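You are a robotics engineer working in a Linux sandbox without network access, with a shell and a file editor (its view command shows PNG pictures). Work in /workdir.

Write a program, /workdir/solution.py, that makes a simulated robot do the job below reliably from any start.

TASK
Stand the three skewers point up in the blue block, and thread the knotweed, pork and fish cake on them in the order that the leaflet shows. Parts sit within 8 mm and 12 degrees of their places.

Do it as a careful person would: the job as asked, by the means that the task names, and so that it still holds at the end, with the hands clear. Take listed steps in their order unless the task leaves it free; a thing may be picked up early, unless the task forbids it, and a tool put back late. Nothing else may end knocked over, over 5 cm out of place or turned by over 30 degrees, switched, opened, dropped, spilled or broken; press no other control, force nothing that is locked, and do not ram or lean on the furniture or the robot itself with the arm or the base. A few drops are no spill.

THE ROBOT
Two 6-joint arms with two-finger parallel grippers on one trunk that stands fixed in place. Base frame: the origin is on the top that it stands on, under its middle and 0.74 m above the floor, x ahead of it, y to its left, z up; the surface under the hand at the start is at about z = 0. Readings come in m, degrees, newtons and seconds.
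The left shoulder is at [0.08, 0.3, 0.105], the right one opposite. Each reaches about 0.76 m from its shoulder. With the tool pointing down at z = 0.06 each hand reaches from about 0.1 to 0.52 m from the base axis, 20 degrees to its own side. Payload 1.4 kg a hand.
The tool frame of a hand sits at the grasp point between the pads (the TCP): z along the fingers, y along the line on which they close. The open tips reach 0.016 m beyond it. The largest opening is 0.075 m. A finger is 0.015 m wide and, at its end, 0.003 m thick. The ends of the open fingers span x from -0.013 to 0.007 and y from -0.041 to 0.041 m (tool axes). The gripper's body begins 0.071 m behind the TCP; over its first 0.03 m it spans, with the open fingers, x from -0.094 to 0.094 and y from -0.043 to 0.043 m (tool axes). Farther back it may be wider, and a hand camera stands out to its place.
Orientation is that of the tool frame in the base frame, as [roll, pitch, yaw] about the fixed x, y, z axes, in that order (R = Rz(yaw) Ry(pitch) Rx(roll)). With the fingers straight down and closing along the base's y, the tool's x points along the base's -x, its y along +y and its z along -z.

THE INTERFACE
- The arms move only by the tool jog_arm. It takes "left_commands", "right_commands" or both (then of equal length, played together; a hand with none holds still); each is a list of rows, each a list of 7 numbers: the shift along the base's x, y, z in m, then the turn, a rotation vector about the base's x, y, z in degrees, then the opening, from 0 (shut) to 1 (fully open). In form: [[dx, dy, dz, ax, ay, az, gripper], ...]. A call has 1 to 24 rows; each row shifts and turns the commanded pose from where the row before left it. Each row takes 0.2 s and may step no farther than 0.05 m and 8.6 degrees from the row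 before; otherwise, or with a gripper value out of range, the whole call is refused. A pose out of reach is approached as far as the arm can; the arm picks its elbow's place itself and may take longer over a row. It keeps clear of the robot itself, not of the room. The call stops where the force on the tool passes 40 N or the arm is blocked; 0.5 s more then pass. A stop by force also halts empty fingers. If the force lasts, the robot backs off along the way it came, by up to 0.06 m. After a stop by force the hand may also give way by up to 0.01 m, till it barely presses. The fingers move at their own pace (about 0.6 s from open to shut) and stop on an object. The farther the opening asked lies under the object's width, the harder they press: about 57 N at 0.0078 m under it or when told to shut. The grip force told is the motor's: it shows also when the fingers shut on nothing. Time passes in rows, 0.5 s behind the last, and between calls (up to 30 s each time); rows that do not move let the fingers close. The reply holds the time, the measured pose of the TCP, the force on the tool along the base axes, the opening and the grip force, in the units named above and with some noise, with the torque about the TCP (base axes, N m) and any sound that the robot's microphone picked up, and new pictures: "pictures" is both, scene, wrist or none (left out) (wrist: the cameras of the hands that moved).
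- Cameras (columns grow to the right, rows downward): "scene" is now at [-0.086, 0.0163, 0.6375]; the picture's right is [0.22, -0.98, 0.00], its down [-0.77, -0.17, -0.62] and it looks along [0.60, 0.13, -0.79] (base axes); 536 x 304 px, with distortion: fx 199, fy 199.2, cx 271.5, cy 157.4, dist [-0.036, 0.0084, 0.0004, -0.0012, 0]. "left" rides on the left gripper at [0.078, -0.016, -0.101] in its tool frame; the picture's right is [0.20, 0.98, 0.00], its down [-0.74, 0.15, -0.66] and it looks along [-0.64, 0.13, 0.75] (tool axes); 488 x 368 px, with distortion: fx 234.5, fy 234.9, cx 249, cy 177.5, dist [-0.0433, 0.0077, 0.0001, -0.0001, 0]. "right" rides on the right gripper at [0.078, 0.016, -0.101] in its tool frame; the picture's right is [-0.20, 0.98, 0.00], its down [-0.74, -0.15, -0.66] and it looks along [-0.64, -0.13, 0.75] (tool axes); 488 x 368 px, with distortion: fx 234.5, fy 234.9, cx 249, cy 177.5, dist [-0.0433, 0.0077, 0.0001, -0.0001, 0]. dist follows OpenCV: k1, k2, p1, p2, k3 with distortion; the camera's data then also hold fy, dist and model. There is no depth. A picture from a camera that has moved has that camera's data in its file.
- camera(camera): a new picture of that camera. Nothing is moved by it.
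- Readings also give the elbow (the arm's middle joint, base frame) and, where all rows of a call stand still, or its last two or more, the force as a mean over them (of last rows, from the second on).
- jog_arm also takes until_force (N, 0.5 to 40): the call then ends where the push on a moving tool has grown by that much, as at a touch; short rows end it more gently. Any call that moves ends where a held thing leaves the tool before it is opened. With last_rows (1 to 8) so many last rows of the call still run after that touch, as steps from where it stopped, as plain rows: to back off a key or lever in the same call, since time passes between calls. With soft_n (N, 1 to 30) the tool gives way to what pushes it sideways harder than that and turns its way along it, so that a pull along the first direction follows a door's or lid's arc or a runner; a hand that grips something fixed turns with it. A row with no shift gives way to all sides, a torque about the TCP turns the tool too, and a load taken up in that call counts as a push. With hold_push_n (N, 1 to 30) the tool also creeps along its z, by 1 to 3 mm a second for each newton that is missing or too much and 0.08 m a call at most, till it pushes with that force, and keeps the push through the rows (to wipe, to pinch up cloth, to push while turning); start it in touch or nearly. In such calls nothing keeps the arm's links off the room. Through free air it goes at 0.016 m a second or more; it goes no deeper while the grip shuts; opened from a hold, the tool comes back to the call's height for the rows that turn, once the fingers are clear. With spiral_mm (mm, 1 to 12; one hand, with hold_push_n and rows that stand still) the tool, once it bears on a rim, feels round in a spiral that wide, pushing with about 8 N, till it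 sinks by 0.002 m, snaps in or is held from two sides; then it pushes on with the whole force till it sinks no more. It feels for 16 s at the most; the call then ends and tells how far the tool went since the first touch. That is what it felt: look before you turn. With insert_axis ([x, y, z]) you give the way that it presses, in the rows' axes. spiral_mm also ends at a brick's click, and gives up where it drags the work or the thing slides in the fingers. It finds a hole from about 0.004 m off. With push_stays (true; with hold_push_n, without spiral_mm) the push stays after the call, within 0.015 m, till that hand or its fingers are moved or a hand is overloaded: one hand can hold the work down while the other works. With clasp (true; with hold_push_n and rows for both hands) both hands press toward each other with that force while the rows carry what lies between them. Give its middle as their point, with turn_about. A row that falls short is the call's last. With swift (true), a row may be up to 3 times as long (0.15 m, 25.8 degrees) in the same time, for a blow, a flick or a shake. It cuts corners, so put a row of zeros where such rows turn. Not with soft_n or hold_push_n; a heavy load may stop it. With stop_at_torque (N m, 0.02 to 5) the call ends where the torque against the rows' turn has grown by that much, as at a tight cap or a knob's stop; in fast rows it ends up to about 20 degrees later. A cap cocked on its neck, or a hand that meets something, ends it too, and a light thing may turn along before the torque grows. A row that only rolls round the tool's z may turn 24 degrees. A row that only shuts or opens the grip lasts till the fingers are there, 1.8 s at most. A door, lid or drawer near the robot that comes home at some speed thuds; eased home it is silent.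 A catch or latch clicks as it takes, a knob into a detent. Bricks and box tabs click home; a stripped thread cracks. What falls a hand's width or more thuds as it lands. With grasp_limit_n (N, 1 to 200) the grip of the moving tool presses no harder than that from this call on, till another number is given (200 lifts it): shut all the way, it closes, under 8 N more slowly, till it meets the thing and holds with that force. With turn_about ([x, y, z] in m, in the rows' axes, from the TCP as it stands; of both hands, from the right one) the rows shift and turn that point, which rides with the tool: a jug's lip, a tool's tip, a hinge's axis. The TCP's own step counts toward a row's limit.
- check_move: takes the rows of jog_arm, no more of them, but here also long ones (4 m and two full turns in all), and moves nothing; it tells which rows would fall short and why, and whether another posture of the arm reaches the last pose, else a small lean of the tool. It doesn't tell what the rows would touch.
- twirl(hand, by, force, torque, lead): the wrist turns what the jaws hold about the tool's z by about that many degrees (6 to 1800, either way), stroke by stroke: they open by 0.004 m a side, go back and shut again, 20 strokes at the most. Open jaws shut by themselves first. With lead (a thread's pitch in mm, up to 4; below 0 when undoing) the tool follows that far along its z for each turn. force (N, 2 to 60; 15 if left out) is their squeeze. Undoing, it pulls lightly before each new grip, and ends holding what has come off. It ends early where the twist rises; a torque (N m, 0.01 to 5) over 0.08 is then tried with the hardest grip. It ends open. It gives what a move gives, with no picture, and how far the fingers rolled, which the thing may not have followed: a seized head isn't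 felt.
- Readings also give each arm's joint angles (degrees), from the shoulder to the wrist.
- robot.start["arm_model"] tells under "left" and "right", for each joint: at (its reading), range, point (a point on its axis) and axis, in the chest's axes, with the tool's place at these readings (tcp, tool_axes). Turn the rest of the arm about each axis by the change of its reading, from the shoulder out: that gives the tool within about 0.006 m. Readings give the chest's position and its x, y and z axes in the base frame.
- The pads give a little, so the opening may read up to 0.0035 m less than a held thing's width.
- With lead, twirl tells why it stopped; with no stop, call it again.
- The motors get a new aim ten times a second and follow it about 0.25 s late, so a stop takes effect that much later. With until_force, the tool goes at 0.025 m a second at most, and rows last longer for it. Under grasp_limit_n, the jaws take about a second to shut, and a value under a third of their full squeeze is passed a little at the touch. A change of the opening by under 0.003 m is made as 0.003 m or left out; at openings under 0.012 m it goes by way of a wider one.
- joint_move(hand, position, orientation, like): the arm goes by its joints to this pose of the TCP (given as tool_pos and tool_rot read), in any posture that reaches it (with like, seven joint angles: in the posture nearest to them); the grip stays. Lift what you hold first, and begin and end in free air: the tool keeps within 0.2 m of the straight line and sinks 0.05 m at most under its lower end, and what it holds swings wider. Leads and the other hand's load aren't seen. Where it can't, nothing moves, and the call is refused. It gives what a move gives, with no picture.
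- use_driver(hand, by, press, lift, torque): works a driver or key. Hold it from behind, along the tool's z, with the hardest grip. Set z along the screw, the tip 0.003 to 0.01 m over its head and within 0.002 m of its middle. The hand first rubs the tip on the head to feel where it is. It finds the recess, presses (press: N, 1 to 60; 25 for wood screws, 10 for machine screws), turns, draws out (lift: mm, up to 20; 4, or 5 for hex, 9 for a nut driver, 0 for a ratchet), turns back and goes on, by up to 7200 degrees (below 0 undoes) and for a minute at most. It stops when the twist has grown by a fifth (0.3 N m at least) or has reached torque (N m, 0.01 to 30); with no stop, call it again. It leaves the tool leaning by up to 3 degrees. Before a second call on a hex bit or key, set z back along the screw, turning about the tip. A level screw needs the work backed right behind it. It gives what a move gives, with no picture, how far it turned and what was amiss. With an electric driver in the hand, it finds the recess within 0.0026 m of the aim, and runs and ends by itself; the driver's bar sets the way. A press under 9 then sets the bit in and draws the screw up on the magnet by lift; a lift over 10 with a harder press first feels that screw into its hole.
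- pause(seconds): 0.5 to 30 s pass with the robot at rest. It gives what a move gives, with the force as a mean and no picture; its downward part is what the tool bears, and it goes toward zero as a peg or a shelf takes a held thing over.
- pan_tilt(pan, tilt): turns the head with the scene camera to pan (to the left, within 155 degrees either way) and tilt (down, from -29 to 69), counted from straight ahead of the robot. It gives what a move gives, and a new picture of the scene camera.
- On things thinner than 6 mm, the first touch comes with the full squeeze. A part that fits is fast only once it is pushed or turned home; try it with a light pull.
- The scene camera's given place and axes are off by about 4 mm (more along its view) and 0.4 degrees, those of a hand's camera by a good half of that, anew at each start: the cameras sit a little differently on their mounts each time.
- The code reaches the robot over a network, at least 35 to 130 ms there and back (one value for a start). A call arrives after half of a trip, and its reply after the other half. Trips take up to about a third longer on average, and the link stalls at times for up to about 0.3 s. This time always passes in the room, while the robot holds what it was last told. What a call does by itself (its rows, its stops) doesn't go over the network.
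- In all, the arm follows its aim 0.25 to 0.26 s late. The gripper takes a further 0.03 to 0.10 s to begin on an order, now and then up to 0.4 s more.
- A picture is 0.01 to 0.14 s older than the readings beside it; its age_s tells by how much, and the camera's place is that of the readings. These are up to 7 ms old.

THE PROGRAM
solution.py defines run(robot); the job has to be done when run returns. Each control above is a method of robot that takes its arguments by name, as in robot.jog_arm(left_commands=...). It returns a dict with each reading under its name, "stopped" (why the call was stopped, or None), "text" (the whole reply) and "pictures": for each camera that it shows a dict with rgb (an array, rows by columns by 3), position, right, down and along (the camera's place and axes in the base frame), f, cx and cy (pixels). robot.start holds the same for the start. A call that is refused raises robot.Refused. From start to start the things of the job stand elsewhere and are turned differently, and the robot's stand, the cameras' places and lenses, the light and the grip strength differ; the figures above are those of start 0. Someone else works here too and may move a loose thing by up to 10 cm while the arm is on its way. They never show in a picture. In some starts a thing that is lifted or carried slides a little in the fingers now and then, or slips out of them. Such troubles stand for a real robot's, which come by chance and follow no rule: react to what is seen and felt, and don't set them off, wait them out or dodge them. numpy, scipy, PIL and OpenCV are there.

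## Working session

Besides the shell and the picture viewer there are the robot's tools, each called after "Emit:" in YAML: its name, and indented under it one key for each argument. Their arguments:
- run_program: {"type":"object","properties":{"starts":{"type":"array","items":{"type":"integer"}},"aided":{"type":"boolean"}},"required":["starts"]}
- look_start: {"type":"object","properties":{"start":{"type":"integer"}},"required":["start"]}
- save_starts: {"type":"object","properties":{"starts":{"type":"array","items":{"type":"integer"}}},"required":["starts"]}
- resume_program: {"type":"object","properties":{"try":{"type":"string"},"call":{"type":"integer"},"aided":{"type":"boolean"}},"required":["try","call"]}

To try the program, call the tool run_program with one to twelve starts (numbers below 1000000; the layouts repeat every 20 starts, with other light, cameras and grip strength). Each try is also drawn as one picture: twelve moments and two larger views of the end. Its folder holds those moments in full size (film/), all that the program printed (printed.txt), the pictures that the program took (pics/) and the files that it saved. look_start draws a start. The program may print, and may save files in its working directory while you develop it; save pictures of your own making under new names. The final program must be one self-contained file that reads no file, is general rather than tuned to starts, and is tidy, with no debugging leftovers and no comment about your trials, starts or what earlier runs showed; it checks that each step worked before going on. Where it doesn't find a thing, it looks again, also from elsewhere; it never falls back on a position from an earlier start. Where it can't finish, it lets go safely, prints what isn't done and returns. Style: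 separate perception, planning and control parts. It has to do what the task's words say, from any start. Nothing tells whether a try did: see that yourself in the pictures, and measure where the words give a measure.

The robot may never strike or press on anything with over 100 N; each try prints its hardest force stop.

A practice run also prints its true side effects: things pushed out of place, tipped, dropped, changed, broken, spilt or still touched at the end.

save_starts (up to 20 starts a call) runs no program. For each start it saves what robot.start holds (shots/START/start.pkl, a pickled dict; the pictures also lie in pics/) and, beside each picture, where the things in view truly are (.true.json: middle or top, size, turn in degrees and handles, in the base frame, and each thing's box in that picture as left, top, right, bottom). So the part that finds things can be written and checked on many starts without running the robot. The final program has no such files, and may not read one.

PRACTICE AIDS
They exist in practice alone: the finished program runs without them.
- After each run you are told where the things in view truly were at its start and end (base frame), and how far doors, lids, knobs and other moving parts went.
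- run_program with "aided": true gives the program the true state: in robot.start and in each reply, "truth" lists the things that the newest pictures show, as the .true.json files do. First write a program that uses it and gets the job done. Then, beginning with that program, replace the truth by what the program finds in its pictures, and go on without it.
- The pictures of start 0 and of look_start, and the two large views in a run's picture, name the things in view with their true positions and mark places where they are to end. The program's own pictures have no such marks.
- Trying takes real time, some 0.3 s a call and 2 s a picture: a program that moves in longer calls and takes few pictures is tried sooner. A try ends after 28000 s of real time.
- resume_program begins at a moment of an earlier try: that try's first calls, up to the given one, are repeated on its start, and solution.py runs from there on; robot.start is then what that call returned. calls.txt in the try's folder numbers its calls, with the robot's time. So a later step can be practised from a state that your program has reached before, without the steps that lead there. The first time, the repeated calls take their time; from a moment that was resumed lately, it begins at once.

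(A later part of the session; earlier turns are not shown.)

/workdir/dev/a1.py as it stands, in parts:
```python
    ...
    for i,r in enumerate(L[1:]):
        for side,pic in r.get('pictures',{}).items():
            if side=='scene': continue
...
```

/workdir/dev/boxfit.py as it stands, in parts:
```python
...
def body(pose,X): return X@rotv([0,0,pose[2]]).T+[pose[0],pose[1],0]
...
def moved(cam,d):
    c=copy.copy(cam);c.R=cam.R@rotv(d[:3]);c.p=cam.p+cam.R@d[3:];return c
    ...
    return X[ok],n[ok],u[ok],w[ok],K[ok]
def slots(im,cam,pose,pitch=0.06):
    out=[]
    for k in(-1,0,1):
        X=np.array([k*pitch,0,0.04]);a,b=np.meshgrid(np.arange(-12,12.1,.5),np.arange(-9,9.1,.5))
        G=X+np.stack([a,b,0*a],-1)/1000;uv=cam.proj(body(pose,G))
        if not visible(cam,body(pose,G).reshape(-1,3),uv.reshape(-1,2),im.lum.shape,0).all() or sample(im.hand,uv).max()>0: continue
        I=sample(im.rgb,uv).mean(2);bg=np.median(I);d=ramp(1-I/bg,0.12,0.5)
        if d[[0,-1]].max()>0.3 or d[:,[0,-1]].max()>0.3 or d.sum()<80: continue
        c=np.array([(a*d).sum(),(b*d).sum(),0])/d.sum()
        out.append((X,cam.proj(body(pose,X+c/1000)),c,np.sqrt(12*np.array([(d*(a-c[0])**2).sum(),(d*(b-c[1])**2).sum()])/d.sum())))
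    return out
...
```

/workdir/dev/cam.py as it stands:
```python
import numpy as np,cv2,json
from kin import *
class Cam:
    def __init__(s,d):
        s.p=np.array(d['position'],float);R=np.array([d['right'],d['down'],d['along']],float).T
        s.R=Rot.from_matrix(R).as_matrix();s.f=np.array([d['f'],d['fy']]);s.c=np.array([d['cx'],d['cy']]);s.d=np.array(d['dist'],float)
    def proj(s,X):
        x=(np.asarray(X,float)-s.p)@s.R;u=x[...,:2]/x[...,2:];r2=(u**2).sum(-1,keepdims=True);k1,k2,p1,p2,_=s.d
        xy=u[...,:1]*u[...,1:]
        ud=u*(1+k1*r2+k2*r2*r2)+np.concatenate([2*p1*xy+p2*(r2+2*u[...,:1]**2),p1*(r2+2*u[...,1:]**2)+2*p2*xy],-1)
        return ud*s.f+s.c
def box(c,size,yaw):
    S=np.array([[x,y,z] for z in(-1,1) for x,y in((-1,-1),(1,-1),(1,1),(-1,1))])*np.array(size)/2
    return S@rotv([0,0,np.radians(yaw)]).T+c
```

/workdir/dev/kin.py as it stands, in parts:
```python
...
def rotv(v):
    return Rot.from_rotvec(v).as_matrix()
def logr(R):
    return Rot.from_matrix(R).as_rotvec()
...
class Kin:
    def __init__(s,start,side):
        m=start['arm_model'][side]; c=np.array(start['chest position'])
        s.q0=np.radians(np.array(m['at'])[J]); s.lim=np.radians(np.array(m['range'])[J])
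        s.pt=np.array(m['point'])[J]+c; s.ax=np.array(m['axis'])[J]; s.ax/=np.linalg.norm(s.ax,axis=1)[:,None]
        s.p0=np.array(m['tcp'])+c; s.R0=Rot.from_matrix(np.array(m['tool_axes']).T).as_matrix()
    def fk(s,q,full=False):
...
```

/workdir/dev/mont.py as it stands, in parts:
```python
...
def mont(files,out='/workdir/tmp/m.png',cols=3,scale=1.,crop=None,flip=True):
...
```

View /workdir/tmp/m.png

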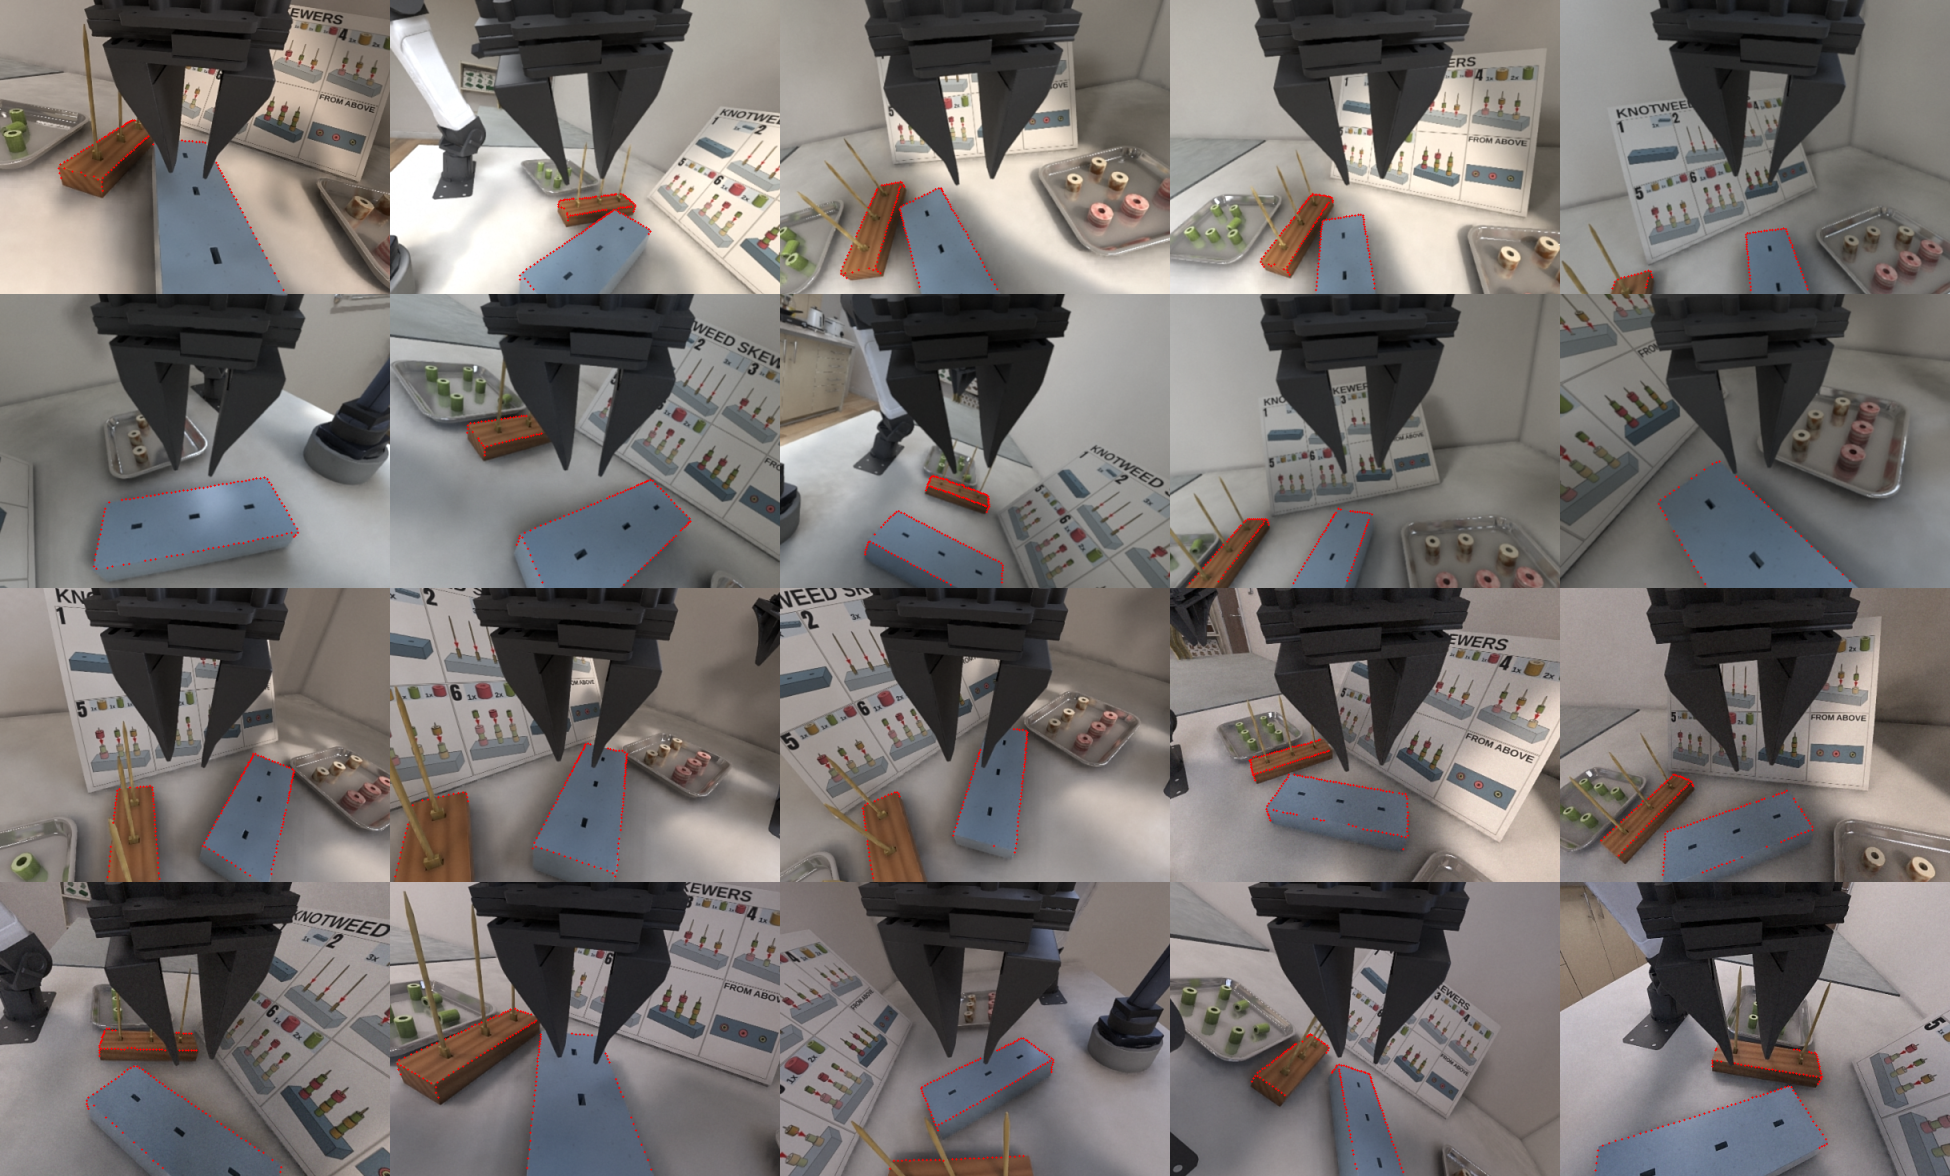

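```bash
cd /workdir/dev; sed -i 's/pitch=0.06)/pitch=0.062)/' boxfit.py; cat > a2.py <<'EOF'
from boxfit import *
import pickle,sys
from scipy.optimize import least_squares
np.set_printoptions(precision=2,suppress=True,linewidth=220)
def gravity(k,q):
    p,R,P,A=k.fk(q,True)
    pts=[(P[1]+P[2])/2,(P[2]+P[3])/2,P[3],P[4]-0.03*R[:,2]*0,p+R@[-.044,0,-.09]];m=[1.4,1.0,.45,.4,.7];lk=[1,2,3,4,5]
    return np.array([sum(mi*A[j]@np.cross(x-P[j],[0,0,-9.81]) for mi,x,l in zip(m,pts,lk) if l>=j) for j in range(6)])
def fit(st,use,verbose=True):
    V,boxes,am,ch=pickle.load(open(f'../tmp/views{st}.pkl','rb'))
    K={s:Kin({'arm_model':am,'chest position':ch},s) for s in('left','right')}
    V=[v for v in V if len(v['res'])>60 and np.median(np.abs(v['res']))<0.35]
    for v in V:
        k=K[v['side']];q=np.radians(v['q'][J]);p,R,P,A=k.fk(q,True);Rr=rpy(v['rot']);c0=v['c0']
        v['fkerr']=(v['p']-p)*1000
        tw=lambda a,pt:np.r_[a,np.cross(a,c0.p-pt)]
        Jq=np.array([tw(A[j],P[j]) for j in range(6)]).T
        tau=gravity(k,q);v['tau']=tau
        sg=np.sign(v['q']-v['prev'])[J] if v['prev'] is not None else np.zeros(6);v['sg']=sg
        B={'off':(Jq,np.radians(2)*np.ones(6)),'mount':(np.block([[Rr,np.zeros((3,3))],[np.zeros((3,3)),Rr]]),np.array([.005]*3+[.002]*3)),
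           'sag':(Jq*tau,np.array([.001,.003,.003,.02,.02,.02])),'dir':(Jq*sg,np.radians(.5)*np.ones(6)),'sgn':(Jq*np.tanh(tau/0.03),np.radians(.5)*np.ones(6)),
           'gain':(Jq*(q-k.q0),0.01*np.ones(6)),
           'base':(np.array([tw(e,P[0]) for e in np.eye(3)]+[np.r_[0,0,0,e] for e in np.eye(3)]).T,np.array([.01]*3+[.003]*3)),
           'bigmount':(np.block([[Rr,np.zeros((3,3))],[np.zeros((3,3)),Rr]]),np.array([.05]*3+[.01]*3))}
        v['B']=np.hstack([B[u][0] for u in use]);sd=np.concatenate([B[u][1] for u in use]);v['Jq']=Jq
    n=len(sd)
    def camof(v,x,e=0):
        d=v['B']@x[6+n*(v['side']=='right'):][:n]+e;c=copy.copy(v['c0']);c.R=rotv(d[:3])@c.R;c.p=c.p+d[3:];return c
    def vres(v,c,x):
        return np.concatenate([((c.proj(body(b[1]+x[3*i:3*i+3],m[0]))-m[2])*m[1]).sum(1)*np.sqrt(m[3]) for i,(b,m) in enumerate(zip(boxes,v['M'])) if len(m[0])])
    def res(x): return np.concatenate([vres(v,camof(v,x),x) for v in V]+[3*x/np.r_[[.0005,.0005,.005,.001,.001,.008],sd,sd]*.1])
    s=least_squares(res,np.zeros(6+2*n),loss='soft_l1',f_scale=0.5,x_scale=np.r_[[.001]*6,sd,sd],max_nfev=15);x=s.x
    print(st,use,'rms',np.sqrt(np.mean(s.fun**2)).round(2),'med',np.median(np.abs(s.fun)).round(2),'box',x[:6]*1000)
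    if verbose:
        for i,sd_ in enumerate(('left','right')):
            y=x[6+n*i:][:n].reshape(-1,6)
            print('  ',sd_,*[f'{u}{np.r_[np.degrees(r[:3]),r[3:]*1000] if "mount" in u or u=="base" else np.degrees(r)}' for u,r in zip(use,y)])
    return V,x,camof,vres
if __name__=='__main__':
  for st in(3,12):
    for use in(['off'],['off','mount'],['off','mount','sag'],['off','mount','dir'],['off','mount','sag','dir'],['off','mount','sag','dir','sgn'],['off','mount','sag','dir','sgn','base','gain']):
        V,*_=fit(st,use,len(use)>3)
  print(np.array([v['fkerr'] for v in V]).std(0))
EOF
time python3 a2.py
```

```text
3 ['off'] rms 0.76 med 0.39 box [ -3.22   3.38 -16.01  -3.06   3.97 -22.49]
3 ['off', 'mount'] rms 0.48 med 0.27 box [-4.13  2.55 -3.42 -5.68  3.93 -6.03]
3 ['off', 'mount', 'sag'] rms 0.45 med 0.24 box [ -4.9    1.15  -6.48  -5.87   2.4  -10.05]
3 ['off', 'mount', 'dir'] rms 0.43 med 0.22 box [-3.87  2.71 -1.06 -5.5   4.01 -2.05]
3 ['off', 'mount', 'sag', 'dir'] rms 0.41 med 0.2 box [-4.13  1.78 -3.6  -5.27  3.16 -5.35]
   left off[ 0.44 -0.03 -0.7   0.56  2.8   0.99] mount[-0.39 -0.11 -0.06  0.47  1.33 -0.03] sag[-0.    0.06  0.18  0.41 -0.1   0.01] dir[-0.05  0.05  0.06  0.05 -0.    0.03]
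   right off[ 0.42 -0.18  0.48  0.09  1.2   1.45] mount[ 0.09 -0.12  0.29  2.35  2.04 -1.48] sag[ 0.    0.04  0.04  0.29  1.07 -0.06] dir[-0.09  0.   -0.02 -0.03  0.02 -0.  ]
3 ['off', 'mount', 'sag', 'dir', 'sgn'] rms 0.4 med 0.2 box [-3.47  1.33 -2.17 -4.63  2.68 -1.41]
   left off[ 0.41  0.14 -0.91  0.55  2.82  1.01] mount[-0.41 -0.08 -0.07  0.39  1.2   0.24] sag[ 0.    0.04  0.2   0.4  -0.24  0.  ] dir[-0.05  0.05  0.06  0.05 -0.    0.02] sgn[-0.    0.01 -0.06  0.03  0.01  0.02]
   right off[ 0.33 -0.08  0.71  0.02  1.28  1.59] mount[ 0.04 -0.17  0.04  2.67  1.5  -1.86] sag[ 0.    0.03 -0.    0.28  0.07 -0.01] dir[-0.09  0.01 -0.02 -0.04  0.04  0.  ] sgn[ 0.   -0.01  0.04  0.    0.14 -0.05]
3 ['off', 'mount', 'sag', 'dir', 'sgn', 'base', 'gain'] rms 0.3 med 0.13 box [-0.37 -0.31 -1.69 -0.3   1.06  1.4 ]
   left off[0.34 0.34 0.03 0.51 2.59 1.02] mount[-0.2  -0.08 -0.1   0.07  1.7   1.12] sag[0.   0.08 0.04 0.61 2.13 0.  ] dir[-0.02  0.02 -0.   -0.01 -0.01 -0.06] sgn[-0.    0.02  0.    0.03  0.02  0.01] base[-0.09 -1.24 -0.03  3.68 -2.62 -0.18] gain[-0.16 -0.03  0.28  0.54  0.61 -0.11]
   right off[ 0.61 -0.21  1.12 -0.26  1.08  2.35] mount[0.16 0.07 0.06 2.04 1.32 1.35] sag[-0.    0.11 -0.03  0.72 -1.67 -0.  ] dir[-0.09 -0.01 -0.01 -0.01  0.03 -0.  ] sgn[ 0.   -0.01  0.07 -0.02  0.16 -0.01] base[ 0.34 -1.43  0.05  4.24 -2.48  0.72] gain[-0.11 -0.3   0.13  0.12 -1.44 -0.1 ]
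12 ['off'] rms 1.14 med 0.54 box [-12.95  10.7   26.21 -18.76  10.09  16.84]
12 ['off', 'mount'] rms 0.65 med 0.35 box [ -8.34  10.75  33.22 -14.8   10.71  27.28]
12 ['off', 'mount', 'sag'] rms 0.54 med 0.27 box [-13.4    5.26  25.32 -18.79   5.37  19.47]
12 ['off', 'mount', 'dir'] rms 0.55 med 0.28 box [ -7.14  10.87  38.1  -13.92  10.67  34.14]
12 ['off', 'mount', 'sag', 'dir'] rms 0.81 med 0.33 box [-1.69  0.56  0.57 -2.15  0.85  0.06]
   left off[-2.87  3.83 -1.98  5.09  0.09 -1.35] mount[ 0.54 -0.02  0.16  1.13 -3.2   0.11] sag[ 0.   -0.25  0.09 -0.25 -1.76 -0.  ] dir[-0.1  -0.   -0.02 -0.   -0.06  0.18]
   right off[-0.6  -0.96  1.74 -0.21 -1.25  1.69] mount[-0.04 -0.08 -0.05 -2.92  1.62 -0.56] sag[-0.    0.09 -0.06  0.26  1.22 -0.  ] dir[-0.07  0.02 -0.02 -0.02  0.03 -0.02]
12 ['off', 'mount', 'sag', 'dir', 'sgn'] rms 0.76 med 0.3 box [-1.72  0.4   0.55 -2.06  0.88  0.03]
   left off[-3.01  3.96 -1.7   4.48 -0.14 -1.5 ] mount[ 0.47 -0.1   0.15  1.92 -3.11 -3.01] sag[ 0.   -0.22  0.07 -0.36  1.88 -0.  ] dir[-0.09 -0.03 -0.03 -0.01  0.02  0.14] sgn[ 0.    0.25 -0.11  0.28 -0.49 -0.01]
   right off[-0.62 -1.06  1.87 -0.27 -1.25  1.68] mount[-0.03 -0.03 -0.06 -3.2   1.67 -0.53] sag[ 0.    0.09 -0.08  0.29  0.86 -0.  ] dir[-0.08  0.03 -0.01 -0.02  0.04 -0.03] sgn[-0.   -0.07  0.12 -0.02  0.07 -0.  ]
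12 ['off', 'mount', 'sag', 'dir', 'sgn', 'base', 'gain'] rms 0.37 med 0.18 box [-0.17 -0.   -2.19  0.04  0.04 -4.67]
   left off[-0.62 -0.94  2.59  3.67 -0.84  1.17] mount[ 0.03 -0.32 -0.08  1.98 -2.37 -1.44] sag[-0.    0.11 -0.21  1.06 -2.44 -0.07] dir[-0.1  -0.04 -0.03 -0.05 -0.01  0.  ] sgn[ 0.   -0.06  0.13  0.16  0.13 -0.51] base[ 0.65 -0.36  0.05 26.51  2.81  1.81] gain[ 0.69 -0.17  0.63  1.36 -0.37 -0.13]
   right off[-0.48  1.32  1.67 -0.58 -1.42  2.34] mount[ 0.01  0.03 -0.12 -2.8   1.16  5.7 ] sag[ 0.   -0.19 -0.07  0.83 -2.02 -0.01] dir[-0.1   0.02  0.    0.01  0.02  0.  ] sgn[ 0.    0.01  0.09 -0.04  0.06 -0.09] base[-0.48 -0.42 -0.04  0.87 -3.21  5.51] gain[ 0.07  2.24  0.1  -0.23 -1.77 -0.  ]
[0.23 0.19 0.22]
real	0m32.793s
user	0m52.417s
sys	0m0.192s
```

```bash
cd /workdir/dev; cat > a2.py <<'EOF'
from boxfit import *
import pickle,sys
np.set_printoptions(precision=2,suppress=True,linewidth=220)
def gravity(k,q):
    p,R,P,A=k.fk(q,True)
    pts=[(P[1]+P[2])/2,(P[2]+P[3])/2,P[3],P[4],p+R@[-.044,0,-.09]];m=[1.4,1.0,.45,.4,.7];lk=[1,2,3,4,5]
    return np.array([sum(mi*A[j]@np.cross(x-P[j],[0,0,-9.81]) for mi,x,l in zip(m,pts,lk) if l>=j) for j in range(6)])
SD={'off':np.radians(2)*np.ones(6),'mount':np.array([.005]*3+[.002]*3),'sag':np.array([.001,.003,.003,.02,.02,.02]),'dir':np.radians(.3)*np.ones(6),'sgn':np.radians(.3)*np.ones(6),'gain':.02*np.ones(6),
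 'base':np.array([.02]*3+[.02]*3),'shift':np.array([1e-6]*3+[.02]*3),'bigmount':np.array([.05]*3+[.01]*3),'len':np.array([.002]*6),'tw':np.array([.01]*6),'sin':np.array([.005]*6),'cos':np.array([.005]*6)}
def fit(st,use,verbose=True,noise=0):
    V,boxes,am,ch=pickle.load(open(f'../tmp/views{st}.pkl','rb'))
    K={s:Kin({'arm_model':am,'chest position':ch},s) for s in('left','right')}
    V=[v for v in V if len(v['res'])>60 and np.median(np.abs(v['res']))<0.35]
    for v in V:
        k=K[v['side']];v['qq']=q=np.radians(v['q'][J]);v['fk']=k.fk(q);v['tau']=gravity(k,q)
        v['sg']=np.sign(v['q']-v['prev'])[J] if v['prev'] is not None else np.zeros(6)
    sd=np.concatenate([SD[u] for u in use]);n=len(sd)
    def pose(v,y):
        P=dict(zip(use,y.reshape(-1,6)));g=lambda u:P.get(u,np.zeros(6));k=K[v['side']];q=v['qq']
        p,R,PP,A=k.fk(q+g('off')+g('sag')*v['tau']+g('dir')*v['sg']+g('sgn')*np.tanh(v['tau']/.03)+g('gain')*(q-k.q0)+g('sin')*np.sin(2*q)+g('cos')*np.cos(2*q),True)
        p0,R0=v['fk'];c0=v['c0'];m=g('mount')+g('bigmount')
        cR=R@rotv(m[:3])@R0.T@c0.R;cp=p+R@(R0.T@(c0.p-p0)+m[3:])
        l=g('len');un=lambda a:a/np.linalg.norm(a)
        cp=cp+l[0]*un(PP[2]-PP[1])+l[1]*un(PP[3]-PP[2])+l[2]*un(PP[4]-PP[3])+l[3]*np.cross(A[0],A[1])+l[4]*A[1]+l[5]*A[4]
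        t=g('tw')
        for ti,ax,pt in zip(t,(np.cross(A[0],A[1]),un(PP[2]-PP[1]),np.cross(A[1],un(PP[2]-PP[1])),un(PP[3]-PP[2]),np.cross(A[3],A[4]),np.cross(A[4],A[5])),(PP[1],PP[2],PP[2],PP[3],PP[4],PP[4])):
            Rt=rotv(ti*ax);cR=Rt@cR;cp=Rt@(cp-pt)+pt
        b=g('base')+g('shift');Rb=rotv(b[:3]);return Rb@cR,Rb@(cp-k.pt[0])+k.pt[0]+b[3:]
    def vres(v,c,xb):
        return np.concatenate([((c.proj(body(b[1]+xb[3*i:3*i+3],m[0]))-m[2])*m[1]).sum(1)*np.sqrt(m[3]) for i,(b,m) in enumerate(zip(boxes,v['M'])) if len(m[0])])
    x=np.zeros(6+2*n);S=np.r_[[.0003,.0003,.004,.001,.001,.008],sd,sd]
    for it in range(6):
        H=np.diag(1/S**2);g=x/S**2;allr=[];dev=[]
        for v in V:
            o=6+n*(v['side']=='right');y=x[o:o+n];c=copy.copy(v['c0']);c.R,c.p=pose(v,y)
            if it in(0,2):
                v['B']=np.array([(lambda Rp:np.r_[logr(c.R.T@Rp[0]),c.R.T@(Rp[1]-c.p)])(pose(v,y+e*1e-6))/1e-6 for e in np.eye(n)]).T
            r=vres(v,c,x[:6]);Jc=np.array([(vres(v,moved(c,e*1e-6),x[:6])-r)/1e-6 for e in np.eye(6)]).T
            Jb=np.array([(vres(v,c,x[:6]+e*1e-6)-r)/1e-6 for e in np.eye(6)]).T
            w=1/(1+(r/[30,10,2,1,.6,.6][it])**2)/0.6**2;Jm=np.c_[Jb,Jc@v['B']];ix=np.r_[0:6,o:o+n]
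            H[np.ix_(ix,ix)]+=Jm.T@(Jm*w[:,None]);g[ix]+=Jm.T@(w*r);allr.append(r)
            d=-np.linalg.solve(Jc.T@(Jc*w[:,None])+np.diag([1/.003**2]*3+[1/.001**2]*3),Jc.T@(w*r));v['dev']=d;v['r2']=r+Jc@d;v['r']=r
        x-=np.linalg.solve(H,g)
    r=np.concatenate(allr);D=np.array([v['dev'] for v in V])
    print(st,'+'.join(use),'rms',np.sqrt(np.mean(r**2)).round(2),'med',np.median(np.abs(r)).round(3),'floor',np.median(np.abs(np.concatenate([v['r2'] for v in V]))).round(3),'box',x[:6]*1000,'dev',np.degrees(D[:,:3].std(0)),D[:,3:].std(0)*1000)
    if verbose:
        for i,sd_ in enumerate(('left','right')):
            y=x[6+n*i:][:n].reshape(-1,6)
            print('  ',sd_,*[f'{u}{np.r_[np.degrees(r[:3]),r[3:]*1000] if "mount" in u or u in("base","shift") else r*1000 if u=="len" else np.degrees(r)}' for u,r in zip(use,y)])
    return V,x
if __name__=='__main__':
  for st in(3,12):
    for use in ('off mount shift','off mount base','off mount shift sag','off mount base sag','off mount base sag dir','off mount base sag dir sgn','off mount base sag dir len','off mount base sag dir tw','off mount base sag dir gain'):
        V,*_=fit(st,use.split(),use.endswith('dir'))
EOF
export OMP_NUM_THREADS=1; time python3 a2.py
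```

```text
3 off+mount+shift rms 0.48 med 0.261 floor 0.135 box [ 0.13 -0.11 -3.63 -1.49  1.27 -6.84] dev [0.07 0.1  0.12] [0.47 0.31 0.49]
3 off+mount+base rms 0.39 med 0.192 floor 0.09 box [ 0.02 -0.11 -2.14 -0.21  1.21  3.06] dev [0.05 0.06 0.05] [0.33 0.27 0.34]
3 off+mount+shift+sag rms 0.45 med 0.228 floor 0.128 box [ 0.13 -0.09 -3.41 -1.43  1.07 -7.21] dev [0.05 0.09 0.11] [0.41 0.32 0.38]
3 off+mount+base+sag rms 0.37 med 0.181 floor 0.089 box [ 0.02 -0.11 -2.18 -0.21  1.19  2.45] dev [0.05 0.07 0.04] [0.28 0.31 0.29]
3 off+mount+base+sag+dir rms 0.34 med 0.149 floor 0.089 box [ 0.   -0.11 -1.64  0.01  1.18  3.41] dev [0.04 0.05 0.05] [0.27 0.23 0.27]
   left off[ 0.04  0.94 -0.54  0.9   2.57  0.88] mount[-0.12 -0.05 -0.11  0.07  2.03  1.52] base[-0.5  -1.51 -0.01  3.76 -3.96 -1.24] sag[0.   0.05 0.13 0.36 0.94 0.  ] dir[-0.06  0.05  0.02  0.   -0.04 -0.11]
   right off[ 0.34 -0.05  1.07 -0.17  1.03  2.34] mount[ 0.14 -0.04  0.01  2.47  1.05  1.29] base[ 0.15 -1.28  0.11  3.94 -1.4   0.55] sag[0.   0.05 0.   0.61 2.19 0.01] dir[-0.09 -0.01 -0.01 -0.01  0.01 -0.02]
3 off+mount+base+sag+dir+sgn rms 0.32 med 0.143 floor 0.089 box [ 0.01 -0.11 -1.65 -0.04  1.21  2.79] dev [0.04 0.05 0.05] [0.25 0.24 0.27]
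3 off+mount+base+sag+dir+len rms 0.32 med 0.141 floor 0.09 box [ 0.01 -0.11 -1.84 -0.08  1.23  2.95] dev [0.04 0.05 0.04] [0.26 0.21 0.27]
3 off+mount+base+sag+dir+tw rms 0.33 med 0.148 floor 0.089 box [ 0.   -0.1  -1.54 -0.01  1.1   2.93] dev [0.04 0.05 0.05] [0.27 0.22 0.26]
3 off+mount+base+sag+dir+gain rms 0.32 med 0.141 floor 0.089 box [-0.01 -0.12 -1.48  0.13  1.32  4.76] dev [0.04 0.05 0.04] [0.24 0.21 0.25]
12 off+mount+shift rms 0.53 med 0.293 floor 0.149 box [ 0.08 -0.   -0.38 -0.91  0.05 -7.41] dev [0.07 0.08 0.11] [0.46 0.38 0.43]
12 off+mount+base rms 0.49 med 0.268 floor 0.129 box [ 0.01  0.01 -0.19 -0.21 -0.12 -1.15] dev [0.05 0.08 0.08] [0.35 0.32 0.37]
12 off+mount+shift+sag rms 0.49 med 0.258 floor 0.143 box [ 0.07 -0.   -0.48 -0.88  0.07 -7.29] dev [0.06 0.09 0.11] [0.37 0.38 0.41]
12 off+mount+base+sag rms 0.47 med 0.237 floor 0.131 box [ 0.02  0.01 -0.24 -0.27 -0.11 -2.04] dev [0.05 0.08 0.08] [0.32 0.35 0.39]
12 off+mount+base+sag+dir rms 0.4 med 0.192 floor 0.12 box [ 0.01  0.01  0.27 -0.16 -0.06 -1.74] dev [0.05 0.05 0.06] [0.25 0.24 0.3 ]
   left off[-0.24 -0.04 -1.19  5.91 -0.89  0.93] mount[-0.03 -0.41  0.04  1.77 -2.45 -1.19] base[ 0.77 -0.24  0.08 23.47  3.89 -7.78] sag[ 0.   -0.    0.12 -0.1   0.2  -0.02] dir[-0.1  -0.06 -0.01 -0.04  0.    0.05]
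   right off[-0.24 -1.06  1.86 -0.61 -1.38  2.23] mount[-0.08 -0.02 -0.01 -2.69  1.11  3.34] base[-0.52 -0.44 -0.08  1.56 -3.33  3.76] sag[ 0.    0.08 -0.08  0.67  1.56 -0.  ] dir[-0.1   0.01 -0.01 -0.    0.01 -0.01]
12 off+mount+base+sag+dir+sgn rms 0.39 med 0.19 floor 0.121 box [ 0.01  0.01  0.34 -0.13 -0.06 -1.71] dev [0.05 0.05 0.07] [0.25 0.26 0.31]
12 off+mount+base+sag+dir+len rms 0.37 med 0.181 floor 0.121 box [ 0.01 -0.01  0.13 -0.15  0.04 -1.73] dev [0.05 0.04 0.05] [0.21 0.25 0.24]
12 off+mount+base+sag+dir+tw rms 0.38 med 0.177 floor 0.119 box [-0.   -0.    0.4  -0.05  0.02 -1.18] dev [0.05 0.05 0.05] [0.23 0.27 0.31]
12 off+mount+base+sag+dir+gain rms 0.38 med 0.18 floor 0.121 box [ 0.   -0.01  0.19 -0.09  0.05 -1.45] dev [0.04 0.05 0.05] [0.27 0.22 0.3 ]
real	0m18.646s
user	0m18.564s
sys	0m0.048s
```

```bash
cd /workdir
cd dev; python3 - <<'EOF'
from cam import *
from mont import mont
import pickle
ims=[]
for st in (0,4,7,10,15,17):
    d=pickle.load(open(f'../shots/{st}/start.pkl','rb'));pic=d['pictures']['scene'];c=Cam(pic)
    y,x=np.meshgrid(np.arange(.9,-1.0,-.003),np.arange(.9,-.4,-.003))
    u=c.proj(np.stack([x,y,0*x],-1)).astype(np.float32)
    im=cv2.remap(pic['rgb'][...,::-1].copy(),u[...,0],u[...,1],cv2.INTER_LINEAR)
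    for k in np.arange(-.8,.81,.2):
        cv2.line(im,(int((.9-k)/.003),0),(int((.9-k)/.003),500),(0,0,255));cv2.putText(im,'%.1f'%k,(int((.9-k)/.003),12),0,.4,(0,255,255))
        cv2.line(im,(0,int((.9-k)/.003)),(700,int((.9-k)/.003)),(0,0,255));cv2.putText(im,'%.1f'%k,(0,int((.9-k)/.003)),0,.4,(0,255,255))
    ims.append(im)
mont(ims,cols=3)
EOF
```

```text
(no output)
```

View /workdir/tmp/m.png

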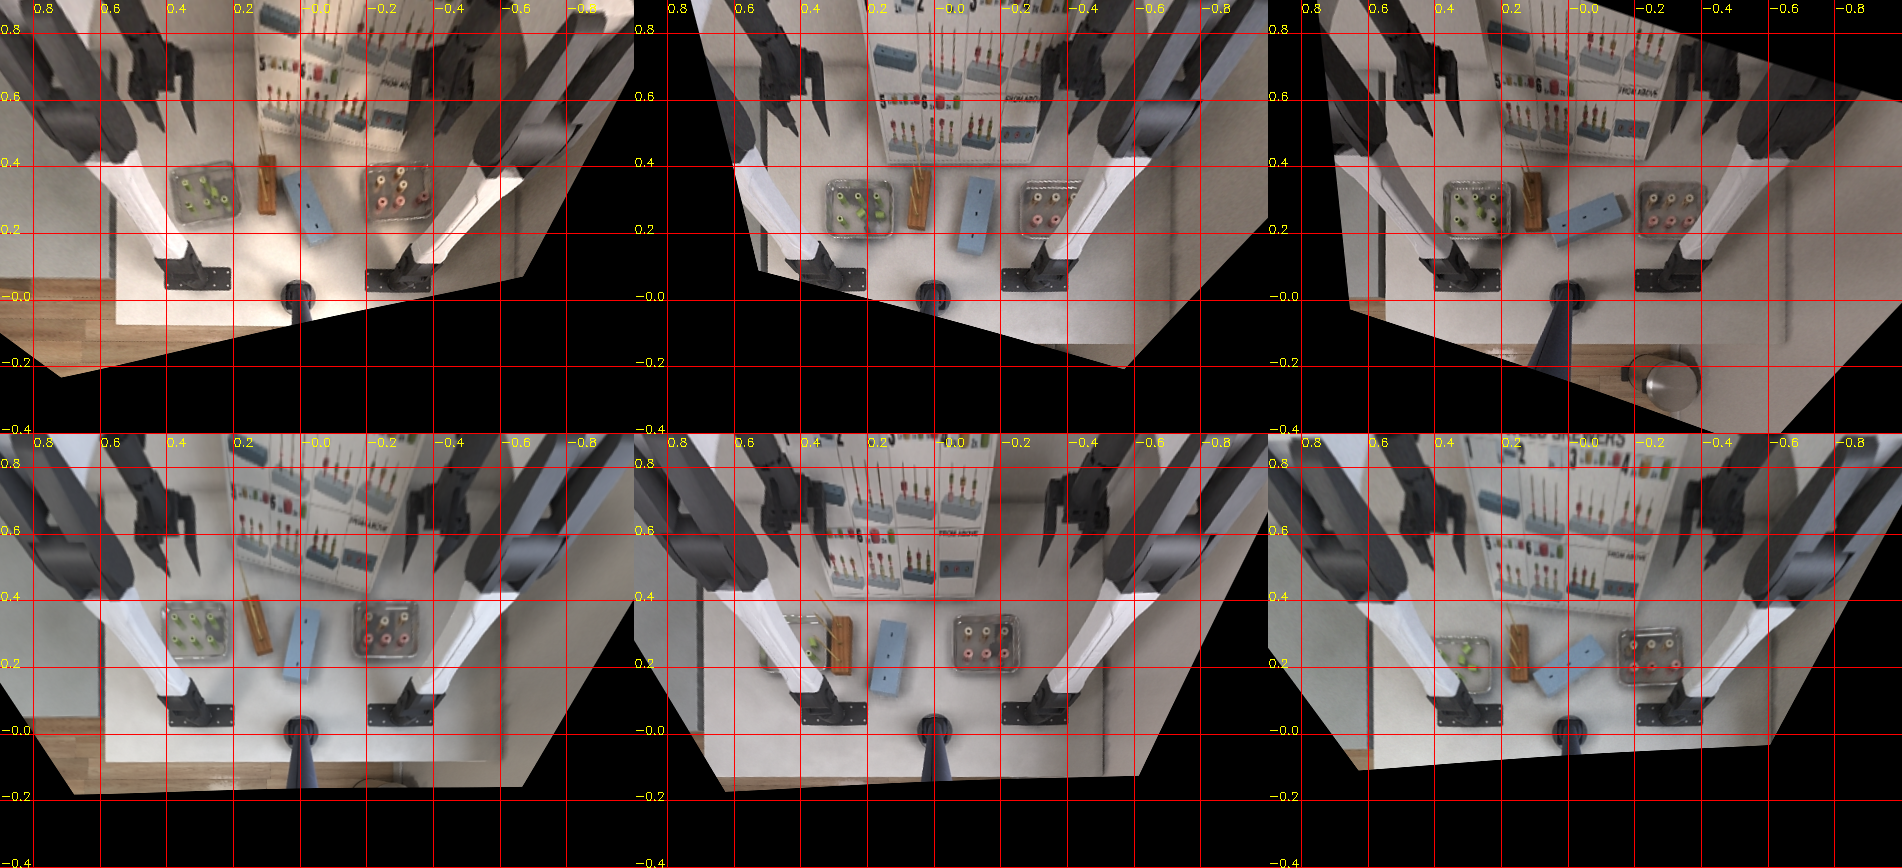

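```bash
mkdir -p /workdir/dev/src; cd /workdir/dev/src; cat > 00_head.py <<'EOF'
"""Stand three skewers in the blue block and thread the food on them as the leaflet shows.

The file has four parts: the arms' geometry, perception, planning and control. Lengths are
in metres, angles in radians unless a name says otherwise, and poses are 4 x 4 matrices in
the base frame. A twist is a turn about a pose's own origin followed by a shift, base axes.
"""
import heapq
import itertools
from dataclasses import dataclass, field

import cv2
import numpy as np
from scipy.spatial.transform import Rotation

SIDES = ("left", "right")
OUTWARD = {"left": 1.0, "right": -1.0}
UP = np.array([0.0, 0.0, 1.0])
DEG = np.pi / 180

# The things of the job
BOX_SIZE = {"block": (0.2, 0.072, 0.04), "holder": (0.16, 0.05, 0.026)}
SLOT_PITCH = {"block": 0.062, "holder": 0.05}
SLOT_FLOOR = {"block": 0.01, "holder": 0.006}
SKEWER_LENGTH, SKEWER_RADIUS = 0.15, 0.002
PADDLE = (0.01, 0.004, 0.028)
RING_SIZE = {"knotweed": (0.009, 0.024), "pork": (0.0135, 0.022), "fish cake": (0.0115, 0.022)}
HOLE_RADIUS = 0.0042
TRAY_SIZE = (0.2, 0.17, 0.018)
FLOOR = 0.001

# The hand, in tool axes: rows of (z, x of the far edge, thickness) outline a finger
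FULL_OPENING = 0.075
FINGER = np.array([(0.016, -0.007, 0.003), (0.0, -0.022, 0.006), (-0.02, -0.04, 0.012),
                   (-0.038, -0.06, 0.019), (-0.05, -0.095, 0.024), (-0.075, -0.095, 0.025)])
FINGER_FRONT = 0.006


class Setback(Exception):
    """A step did not work out."""


# =========================================================================================
# Geometry
# =========================================================================================

def unit(v):
    v = np.asarray(v, float)
    return v / np.maximum(np.linalg.norm(v, axis=-1, keepdims=True), 1e-12)


def length(v):
    return np.linalg.norm(v, axis=-1)


def ramp(x, low, high):
    return np.clip((x - low) / (high - low), 0, 1)


def wrap(angle, period=2 * np.pi):
    return (angle + period / 2) % period - period / 2


def turn(vector):
    """Rotation matrices of rotation vectors."""
    vector = np.asarray(vector, float)
    return Rotation.from_rotvec(vector.reshape(-1, 3)).as_matrix().reshape(*vector.shape, 3)


def frame(rotation=np.eye(3), origin=(0, 0, 0)):
    rotation, origin = np.asarray(rotation, float), np.asarray(origin, float)
    pose = np.zeros(np.broadcast_shapes(rotation.shape[:-2], origin.shape[:-1]) + (4, 4))
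    pose[..., :3, :3], pose[..., :3, 3], pose[..., 3, 3] = rotation, origin, 1
    return pose


def inverse(pose):
    back = np.swapaxes(pose[..., :3, :3], -1, -2)
    return frame(back, -(back @ pose[..., :3, 3:])[..., 0])


def apply(pose, points):
    """Points (n, 3) or one point, carried by one pose or by many."""
    points = np.asarray(points, float)
    if points.ndim == 1:
        return pose[..., :3, :3] @ points + pose[..., :3, 3]
    return points @ np.swapaxes(pose[..., :3, :3], -1, -2) + pose[..., None, :3, 3]


def nudged(pose, twist):
    twist = np.asarray(twist, float)
    return frame(turn(twist[..., :3]) @ pose[..., :3, :3], pose[..., :3, 3] + twist[..., 3:])


def shifted(pose, shift):
    return frame(pose[..., :3, :3], pose[..., :3, 3] + shift)


def twist_between(start, end):
    spin = Rotation.from_matrix(end[:3, :3] @ start[:3, :3].T).as_rotvec()
    return np.r_[spin, end[:3, 3] - start[:3, 3]]


def straight(start, end, step=0.005):
    """Poses along the straight way between two poses, with both ends."""
    twist = twist_between(start, end)
    count = int(max(length(twist[3:]), 0.15 * length(twist[:3])) / step) + 2
    return nudged(start, np.linspace(0, 1, count)[:, None] * twist)


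def on_table(x, y, yaw):
    return frame(turn(np.multiply.outer(yaw, UP)), np.stack(np.broadcast_arrays(x, y, 0.0), -1))


def heading(vector):
    return np.arctan2(vector[..., 1], vector[..., 0])


def along(axis, origin):
    """A pose whose z is the given axis."""
    z = unit(axis)
    x = unit(np.cross(np.eye(3)[np.argmin(np.abs(z))], z))
    return frame(np.c_[x, np.cross(z, x), z], origin)


def tool_pose(origin, azimuth, tilt, roll=0.0):
    """Fingers tilted from straight down toward an azimuth, the camera under them."""
    return frame(turn(np.multiply.outer(azimuth, UP)) @ turn(np.multiply.outer(tilt, [0, -1, 0]))
                 @ np.diag([-1.0, 1, -1]) @ turn(np.multiply.outer(roll, UP)), origin)


def grid(*axes):
    """All combinations of the values, as one flat array for each axis."""
    return [a.ravel() for a in np.meshgrid(*axes, indexing="ij")]


class Chain:
    """The nominal kinematics of one arm, for one posture or many at a time."""

    JOINTS = [0, 1, 3, 4, 5, 6]
    MASSES = np.array([1.4, 1.0, 0.45, 0.4, 0.7])

    def __init__(self, model, chest):
        self.limits = np.radians(model["range"])[self.JOINTS]
        self.zero = np.radians(model["at"])[self.JOINTS]
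        self.points = np.array(model["point"])[self.JOINTS] + chest
        self.axes = unit(np.array(model["axis"])[self.JOINTS])
        rotation = Rotation.from_matrix(np.transpose(model["tool_axes"])).as_matrix()
        self.tool = frame(rotation, np.add(model["tcp"], chest))
        square = np.r_[self.zero[:4], np.pi / 2, self.zero[5]]
        self.tool, self.points, self.axes = self.forward(square)
        self.zero = square
        reach = (self.points[4] - self.points[5]) @ self.axes[5]
        self.wrist = self.points[5] + reach * self.axes[5]

    def forward(self, q):
        """The tool's pose, and a point on each joint's axis with that axis."""
        turns = turn((np.asarray(q) - self.zero)[..., None] * self.axes)
        link, points, axes = frame(origin=np.zeros(turns.shape[:-3] + (3,))), [], []
        for i, (point, axis) in enumerate(zip(self.points, self.axes)):
            points.append(apply(link, point))
            axes.append(link[..., :3, :3] @ axis)
            link = link @ frame(turns[..., i, :, :], point - turns[..., i, :, :] @ point)
        return link @ self.tool, np.stack(points, -2), np.stack(axes, -2)

    def backward(self, pose):
        """The elbow-up joint angles for a pose; NaN where it is out of reach."""
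        motion = pose @ inverse(self.tool)
        wrist = apply(motion, self.wrist) - self.points[0]
        swing = wrap(heading(wrist) - heading(self.wrist - self.points[0]))
        back = turn(np.multiply.outer(-swing, UP))
        pitch_axis, yaw_axis = self.axes[1], self.axes[4]
        basis = np.c_[pitch_axis, yaw_axis, np.cross(pitch_axis, yaw_axis)]
        m = basis.T @ back @ motion[..., :3, :3] @ basis
        pitch = np.arctan2(-m[..., 1, 2], m[..., 2, 2])
        yaw = np.arcsin(np.clip(m[..., 0, 2], -1, 1))
        roll = np.arctan2(-m[..., 0, 1], m[..., 0, 0]) * np.sign(basis[:, 2] @ self.axes[5])

        def planar(v):
            return v @ np.cross(pitch_axis, UP) - 1j * (v @ UP)

        upper, fore = planar(np.diff(self.points[1:4], axis=0))
        goal = (planar((back @ wrist[..., None])[..., 0] + self.points[0] - self.points[1])
                - planar(self.wrist - self.points[3]) * np.exp(1j * pitch))
        cosine = (abs(goal) ** 2 - abs(upper) ** 2 - abs(fore) ** 2) / (2 * abs(upper * fore))
        bend = np.arccos(np.clip(cosine, -1, 1)) - np.angle(fore / upper)
        lift = np.angle(goal / (upper + fore * np.exp(1j * bend)))
        q = self.zero + np.stack([swing * self.axes[0, 2], lift, bend,
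                                  wrap(pitch - lift - bend), yaw, roll], -1)
        usable = (abs(cosine) < 0.98) & (length(wrist[..., :2]) > 0.07)
        return np.where(usable[..., None], q, np.nan)

    def weight_torques(self, q):
        tool, points, axes = self.forward(q)
        centres = np.stack([points[..., 1:3, :].mean(-2), points[..., 2:4, :].mean(-2),
                            points[..., 3, :], points[..., 4, :],
                            apply(tool, [-0.044, 0, -0.09])], -2)
        borne = self.MASSES * (np.arange(1, 6) >= np.arange(6)[:, None])
        moments = borne @ centres - borne.sum(1)[:, None] * points
        return (axes * np.cross(moments, -9.81 * UP)).sum(-1)


class ArmModel:
    """Where an arm truly is for given readings.

    The errors are those of the base's pose, of each joint's zero, of its sag under the
    arm's weight and of its play, and that of the camera's mount.
    """

    BASE, ZERO, SAG, PLAY, MOUNT = (slice(6 * i, 6 * i + 6) for i in range(5))
    USUAL = np.r_[np.zeros(12), np.radians([0, 0.04, 0.04, 0.5, 1.2, 0]),
                  np.radians([-0.09, 0, 0, 0, 0, 0]), np.zeros(6)]
    SPREAD = np.r_[np.radians([1, 1, 0.3]), [0.015] * 3, np.radians([1, 1.2, 1.5, 3, 2, 2]),
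                   np.radians([0.001, 0.05, 0.07, 0.4, 1.2, 0.01]),
                   np.radians([0.04, 0.02, 0.02, 0.02, 0.03, 0.05]),
                   np.radians([0.25] * 3), [0.002] * 3]

    def __init__(self, chain):
        self.chain = chain
        self.errors = self.USUAL.copy()

    def base(self):
        foot = frame(origin=self.chain.points[0])
        return nudged(foot, self.errors[self.BASE]) @ inverse(foot)

    def bend(self, q, play):
        e = self.errors
        return e[self.ZERO] + e[self.SAG] * self.chain.weight_torques(q) + e[self.PLAY] * play

    def forward(self, q, play=0.0):
        """The true pose of the tool, and true points and directions of the joints' axes."""
        tool, points, axes = self.chain.forward(q + self.bend(q, play))
        base = self.base()
        return base @ tool, apply(base, points), axes @ base[:3, :3].T

    def backward(self, pose, play=0.0):
        """The joint readings at which the tool truly is at a pose."""
        q = self.chain.backward(inverse(self.base()) @ pose)
        return q - self.bend(np.nan_to_num(q - self.errors[self.ZERO]), play)

    def room(self, q):
        """How far a posture is from the nearest joint limit."""
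        low, high = self.chain.limits.T
        return np.nan_to_num(np.minimum(q - low, high - q).min(-1), nan=-np.pi)

    def lens(self, given):
        """The camera's true pose in the tool frame."""
        return nudged(given, self.errors[self.MOUNT])

    def camera(self, q, play, given):
        """The camera's true pose, and the twist that each error gives it."""
        tool, points, axes = self.forward(q, play)
        pose = tool @ self.lens(given)
        eye = pose[:3, 3]
        joints = np.r_[axes.T, np.cross(axes, eye - points).T]
        base = np.eye(6)
        base[3:, :3] = np.cross(np.eye(3), eye - points[0]).T
        return pose, np.hstack([base, joints, joints * self.chain.weight_torques(q),
                                joints * play, np.kron(np.eye(2), tool[:3, :3])])
EOF
cat > ../build.py <<'EOF'
import glob,sys
s='\n\n'.join(open(f).read().rstrip('\n')+'\n' for f in sorted(glob.glob('/workdir/dev/src/*.py')))
open('/workdir/dev/sol.py','w').write(s)
if len(sys.argv)>1: open('/workdir/solution.py','w').write(s)
EOF
cd ..; python3 build.py; python3 - <<'EOF'
from sol import *
import pickle,time
d=pickle.load(open('../shots/3/start.pkl','rb'))
for s in SIDES:
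    c=Chain(d['arm_model'][s],np.array(d['chest position']))
    rng=np.random.default_rng(0);q=np.radians(rng.uniform([-80,-60,30,-60,20,-110],[80,60,160,88,160,110],(2000,6)))
    t=time.time();T=c.forward(q)[0];q2=c.backward(T);print(time.time()-t,np.isnan(q2[:,0]).mean(),np.nanpercentile(np.degrees(abs(q2-q)),[50,80],axis=0).round(3))
    m=ArmModel(c);m.errors=m.USUAL+m.SPREAD*rng.normal(size=30);T=m.forward(q)[0];q2=m.backward(T);print(np.nanpercentile(np.degrees(abs(q2-q)),[50,80],axis=0).round(3))
    print(c.forward(np.radians(d[s+'_joint angles'])[c.JOINTS])[0][:3,3],d[s+'_tool_pos'],c.wrist,c.weight_torques(c.zero))
EOF
```

```text
0.0039005279541015625 0.091 [[0.003 0.    0.001 0.002 0.002 0.002]
 [0.012 0.002 0.002 0.008 0.009 0.011]]
[[0.003 0.005 0.001 0.003 0.007 0.002]
 [0.013 0.012 0.002 0.009 0.016 0.011]]
[0.39752451 0.29701805 0.11287441] [0.3973, 0.2971, 0.113] [0.44469511 0.29746351 0.27827793] [0.00000000e+00 8.83517591e+00 5.19731478e+00 1.29353468e-01
 3.08266692e-04 5.77773991e-06]
0.0032079219818115234 0.091 [[0.003 0.001 0.001 0.005 0.003 0.004]
 [0.013 0.002 0.004 0.011 0.008 0.012]]
[[0.003 0.006 0.001 0.006 0.007 0.004]
 [0.013 0.012 0.004 0.013 0.017 0.012]]
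[ 0.39749739 -0.29744442  0.12020066] [0.3979, -0.2971, 0.12] [ 0.44677725 -0.29763775  0.28510207] [ 0.00000000e+00  8.91754967e+00  5.17445851e+00  1.14566788e-01
 -2.31124792e-04 -7.92994815e-06]
```

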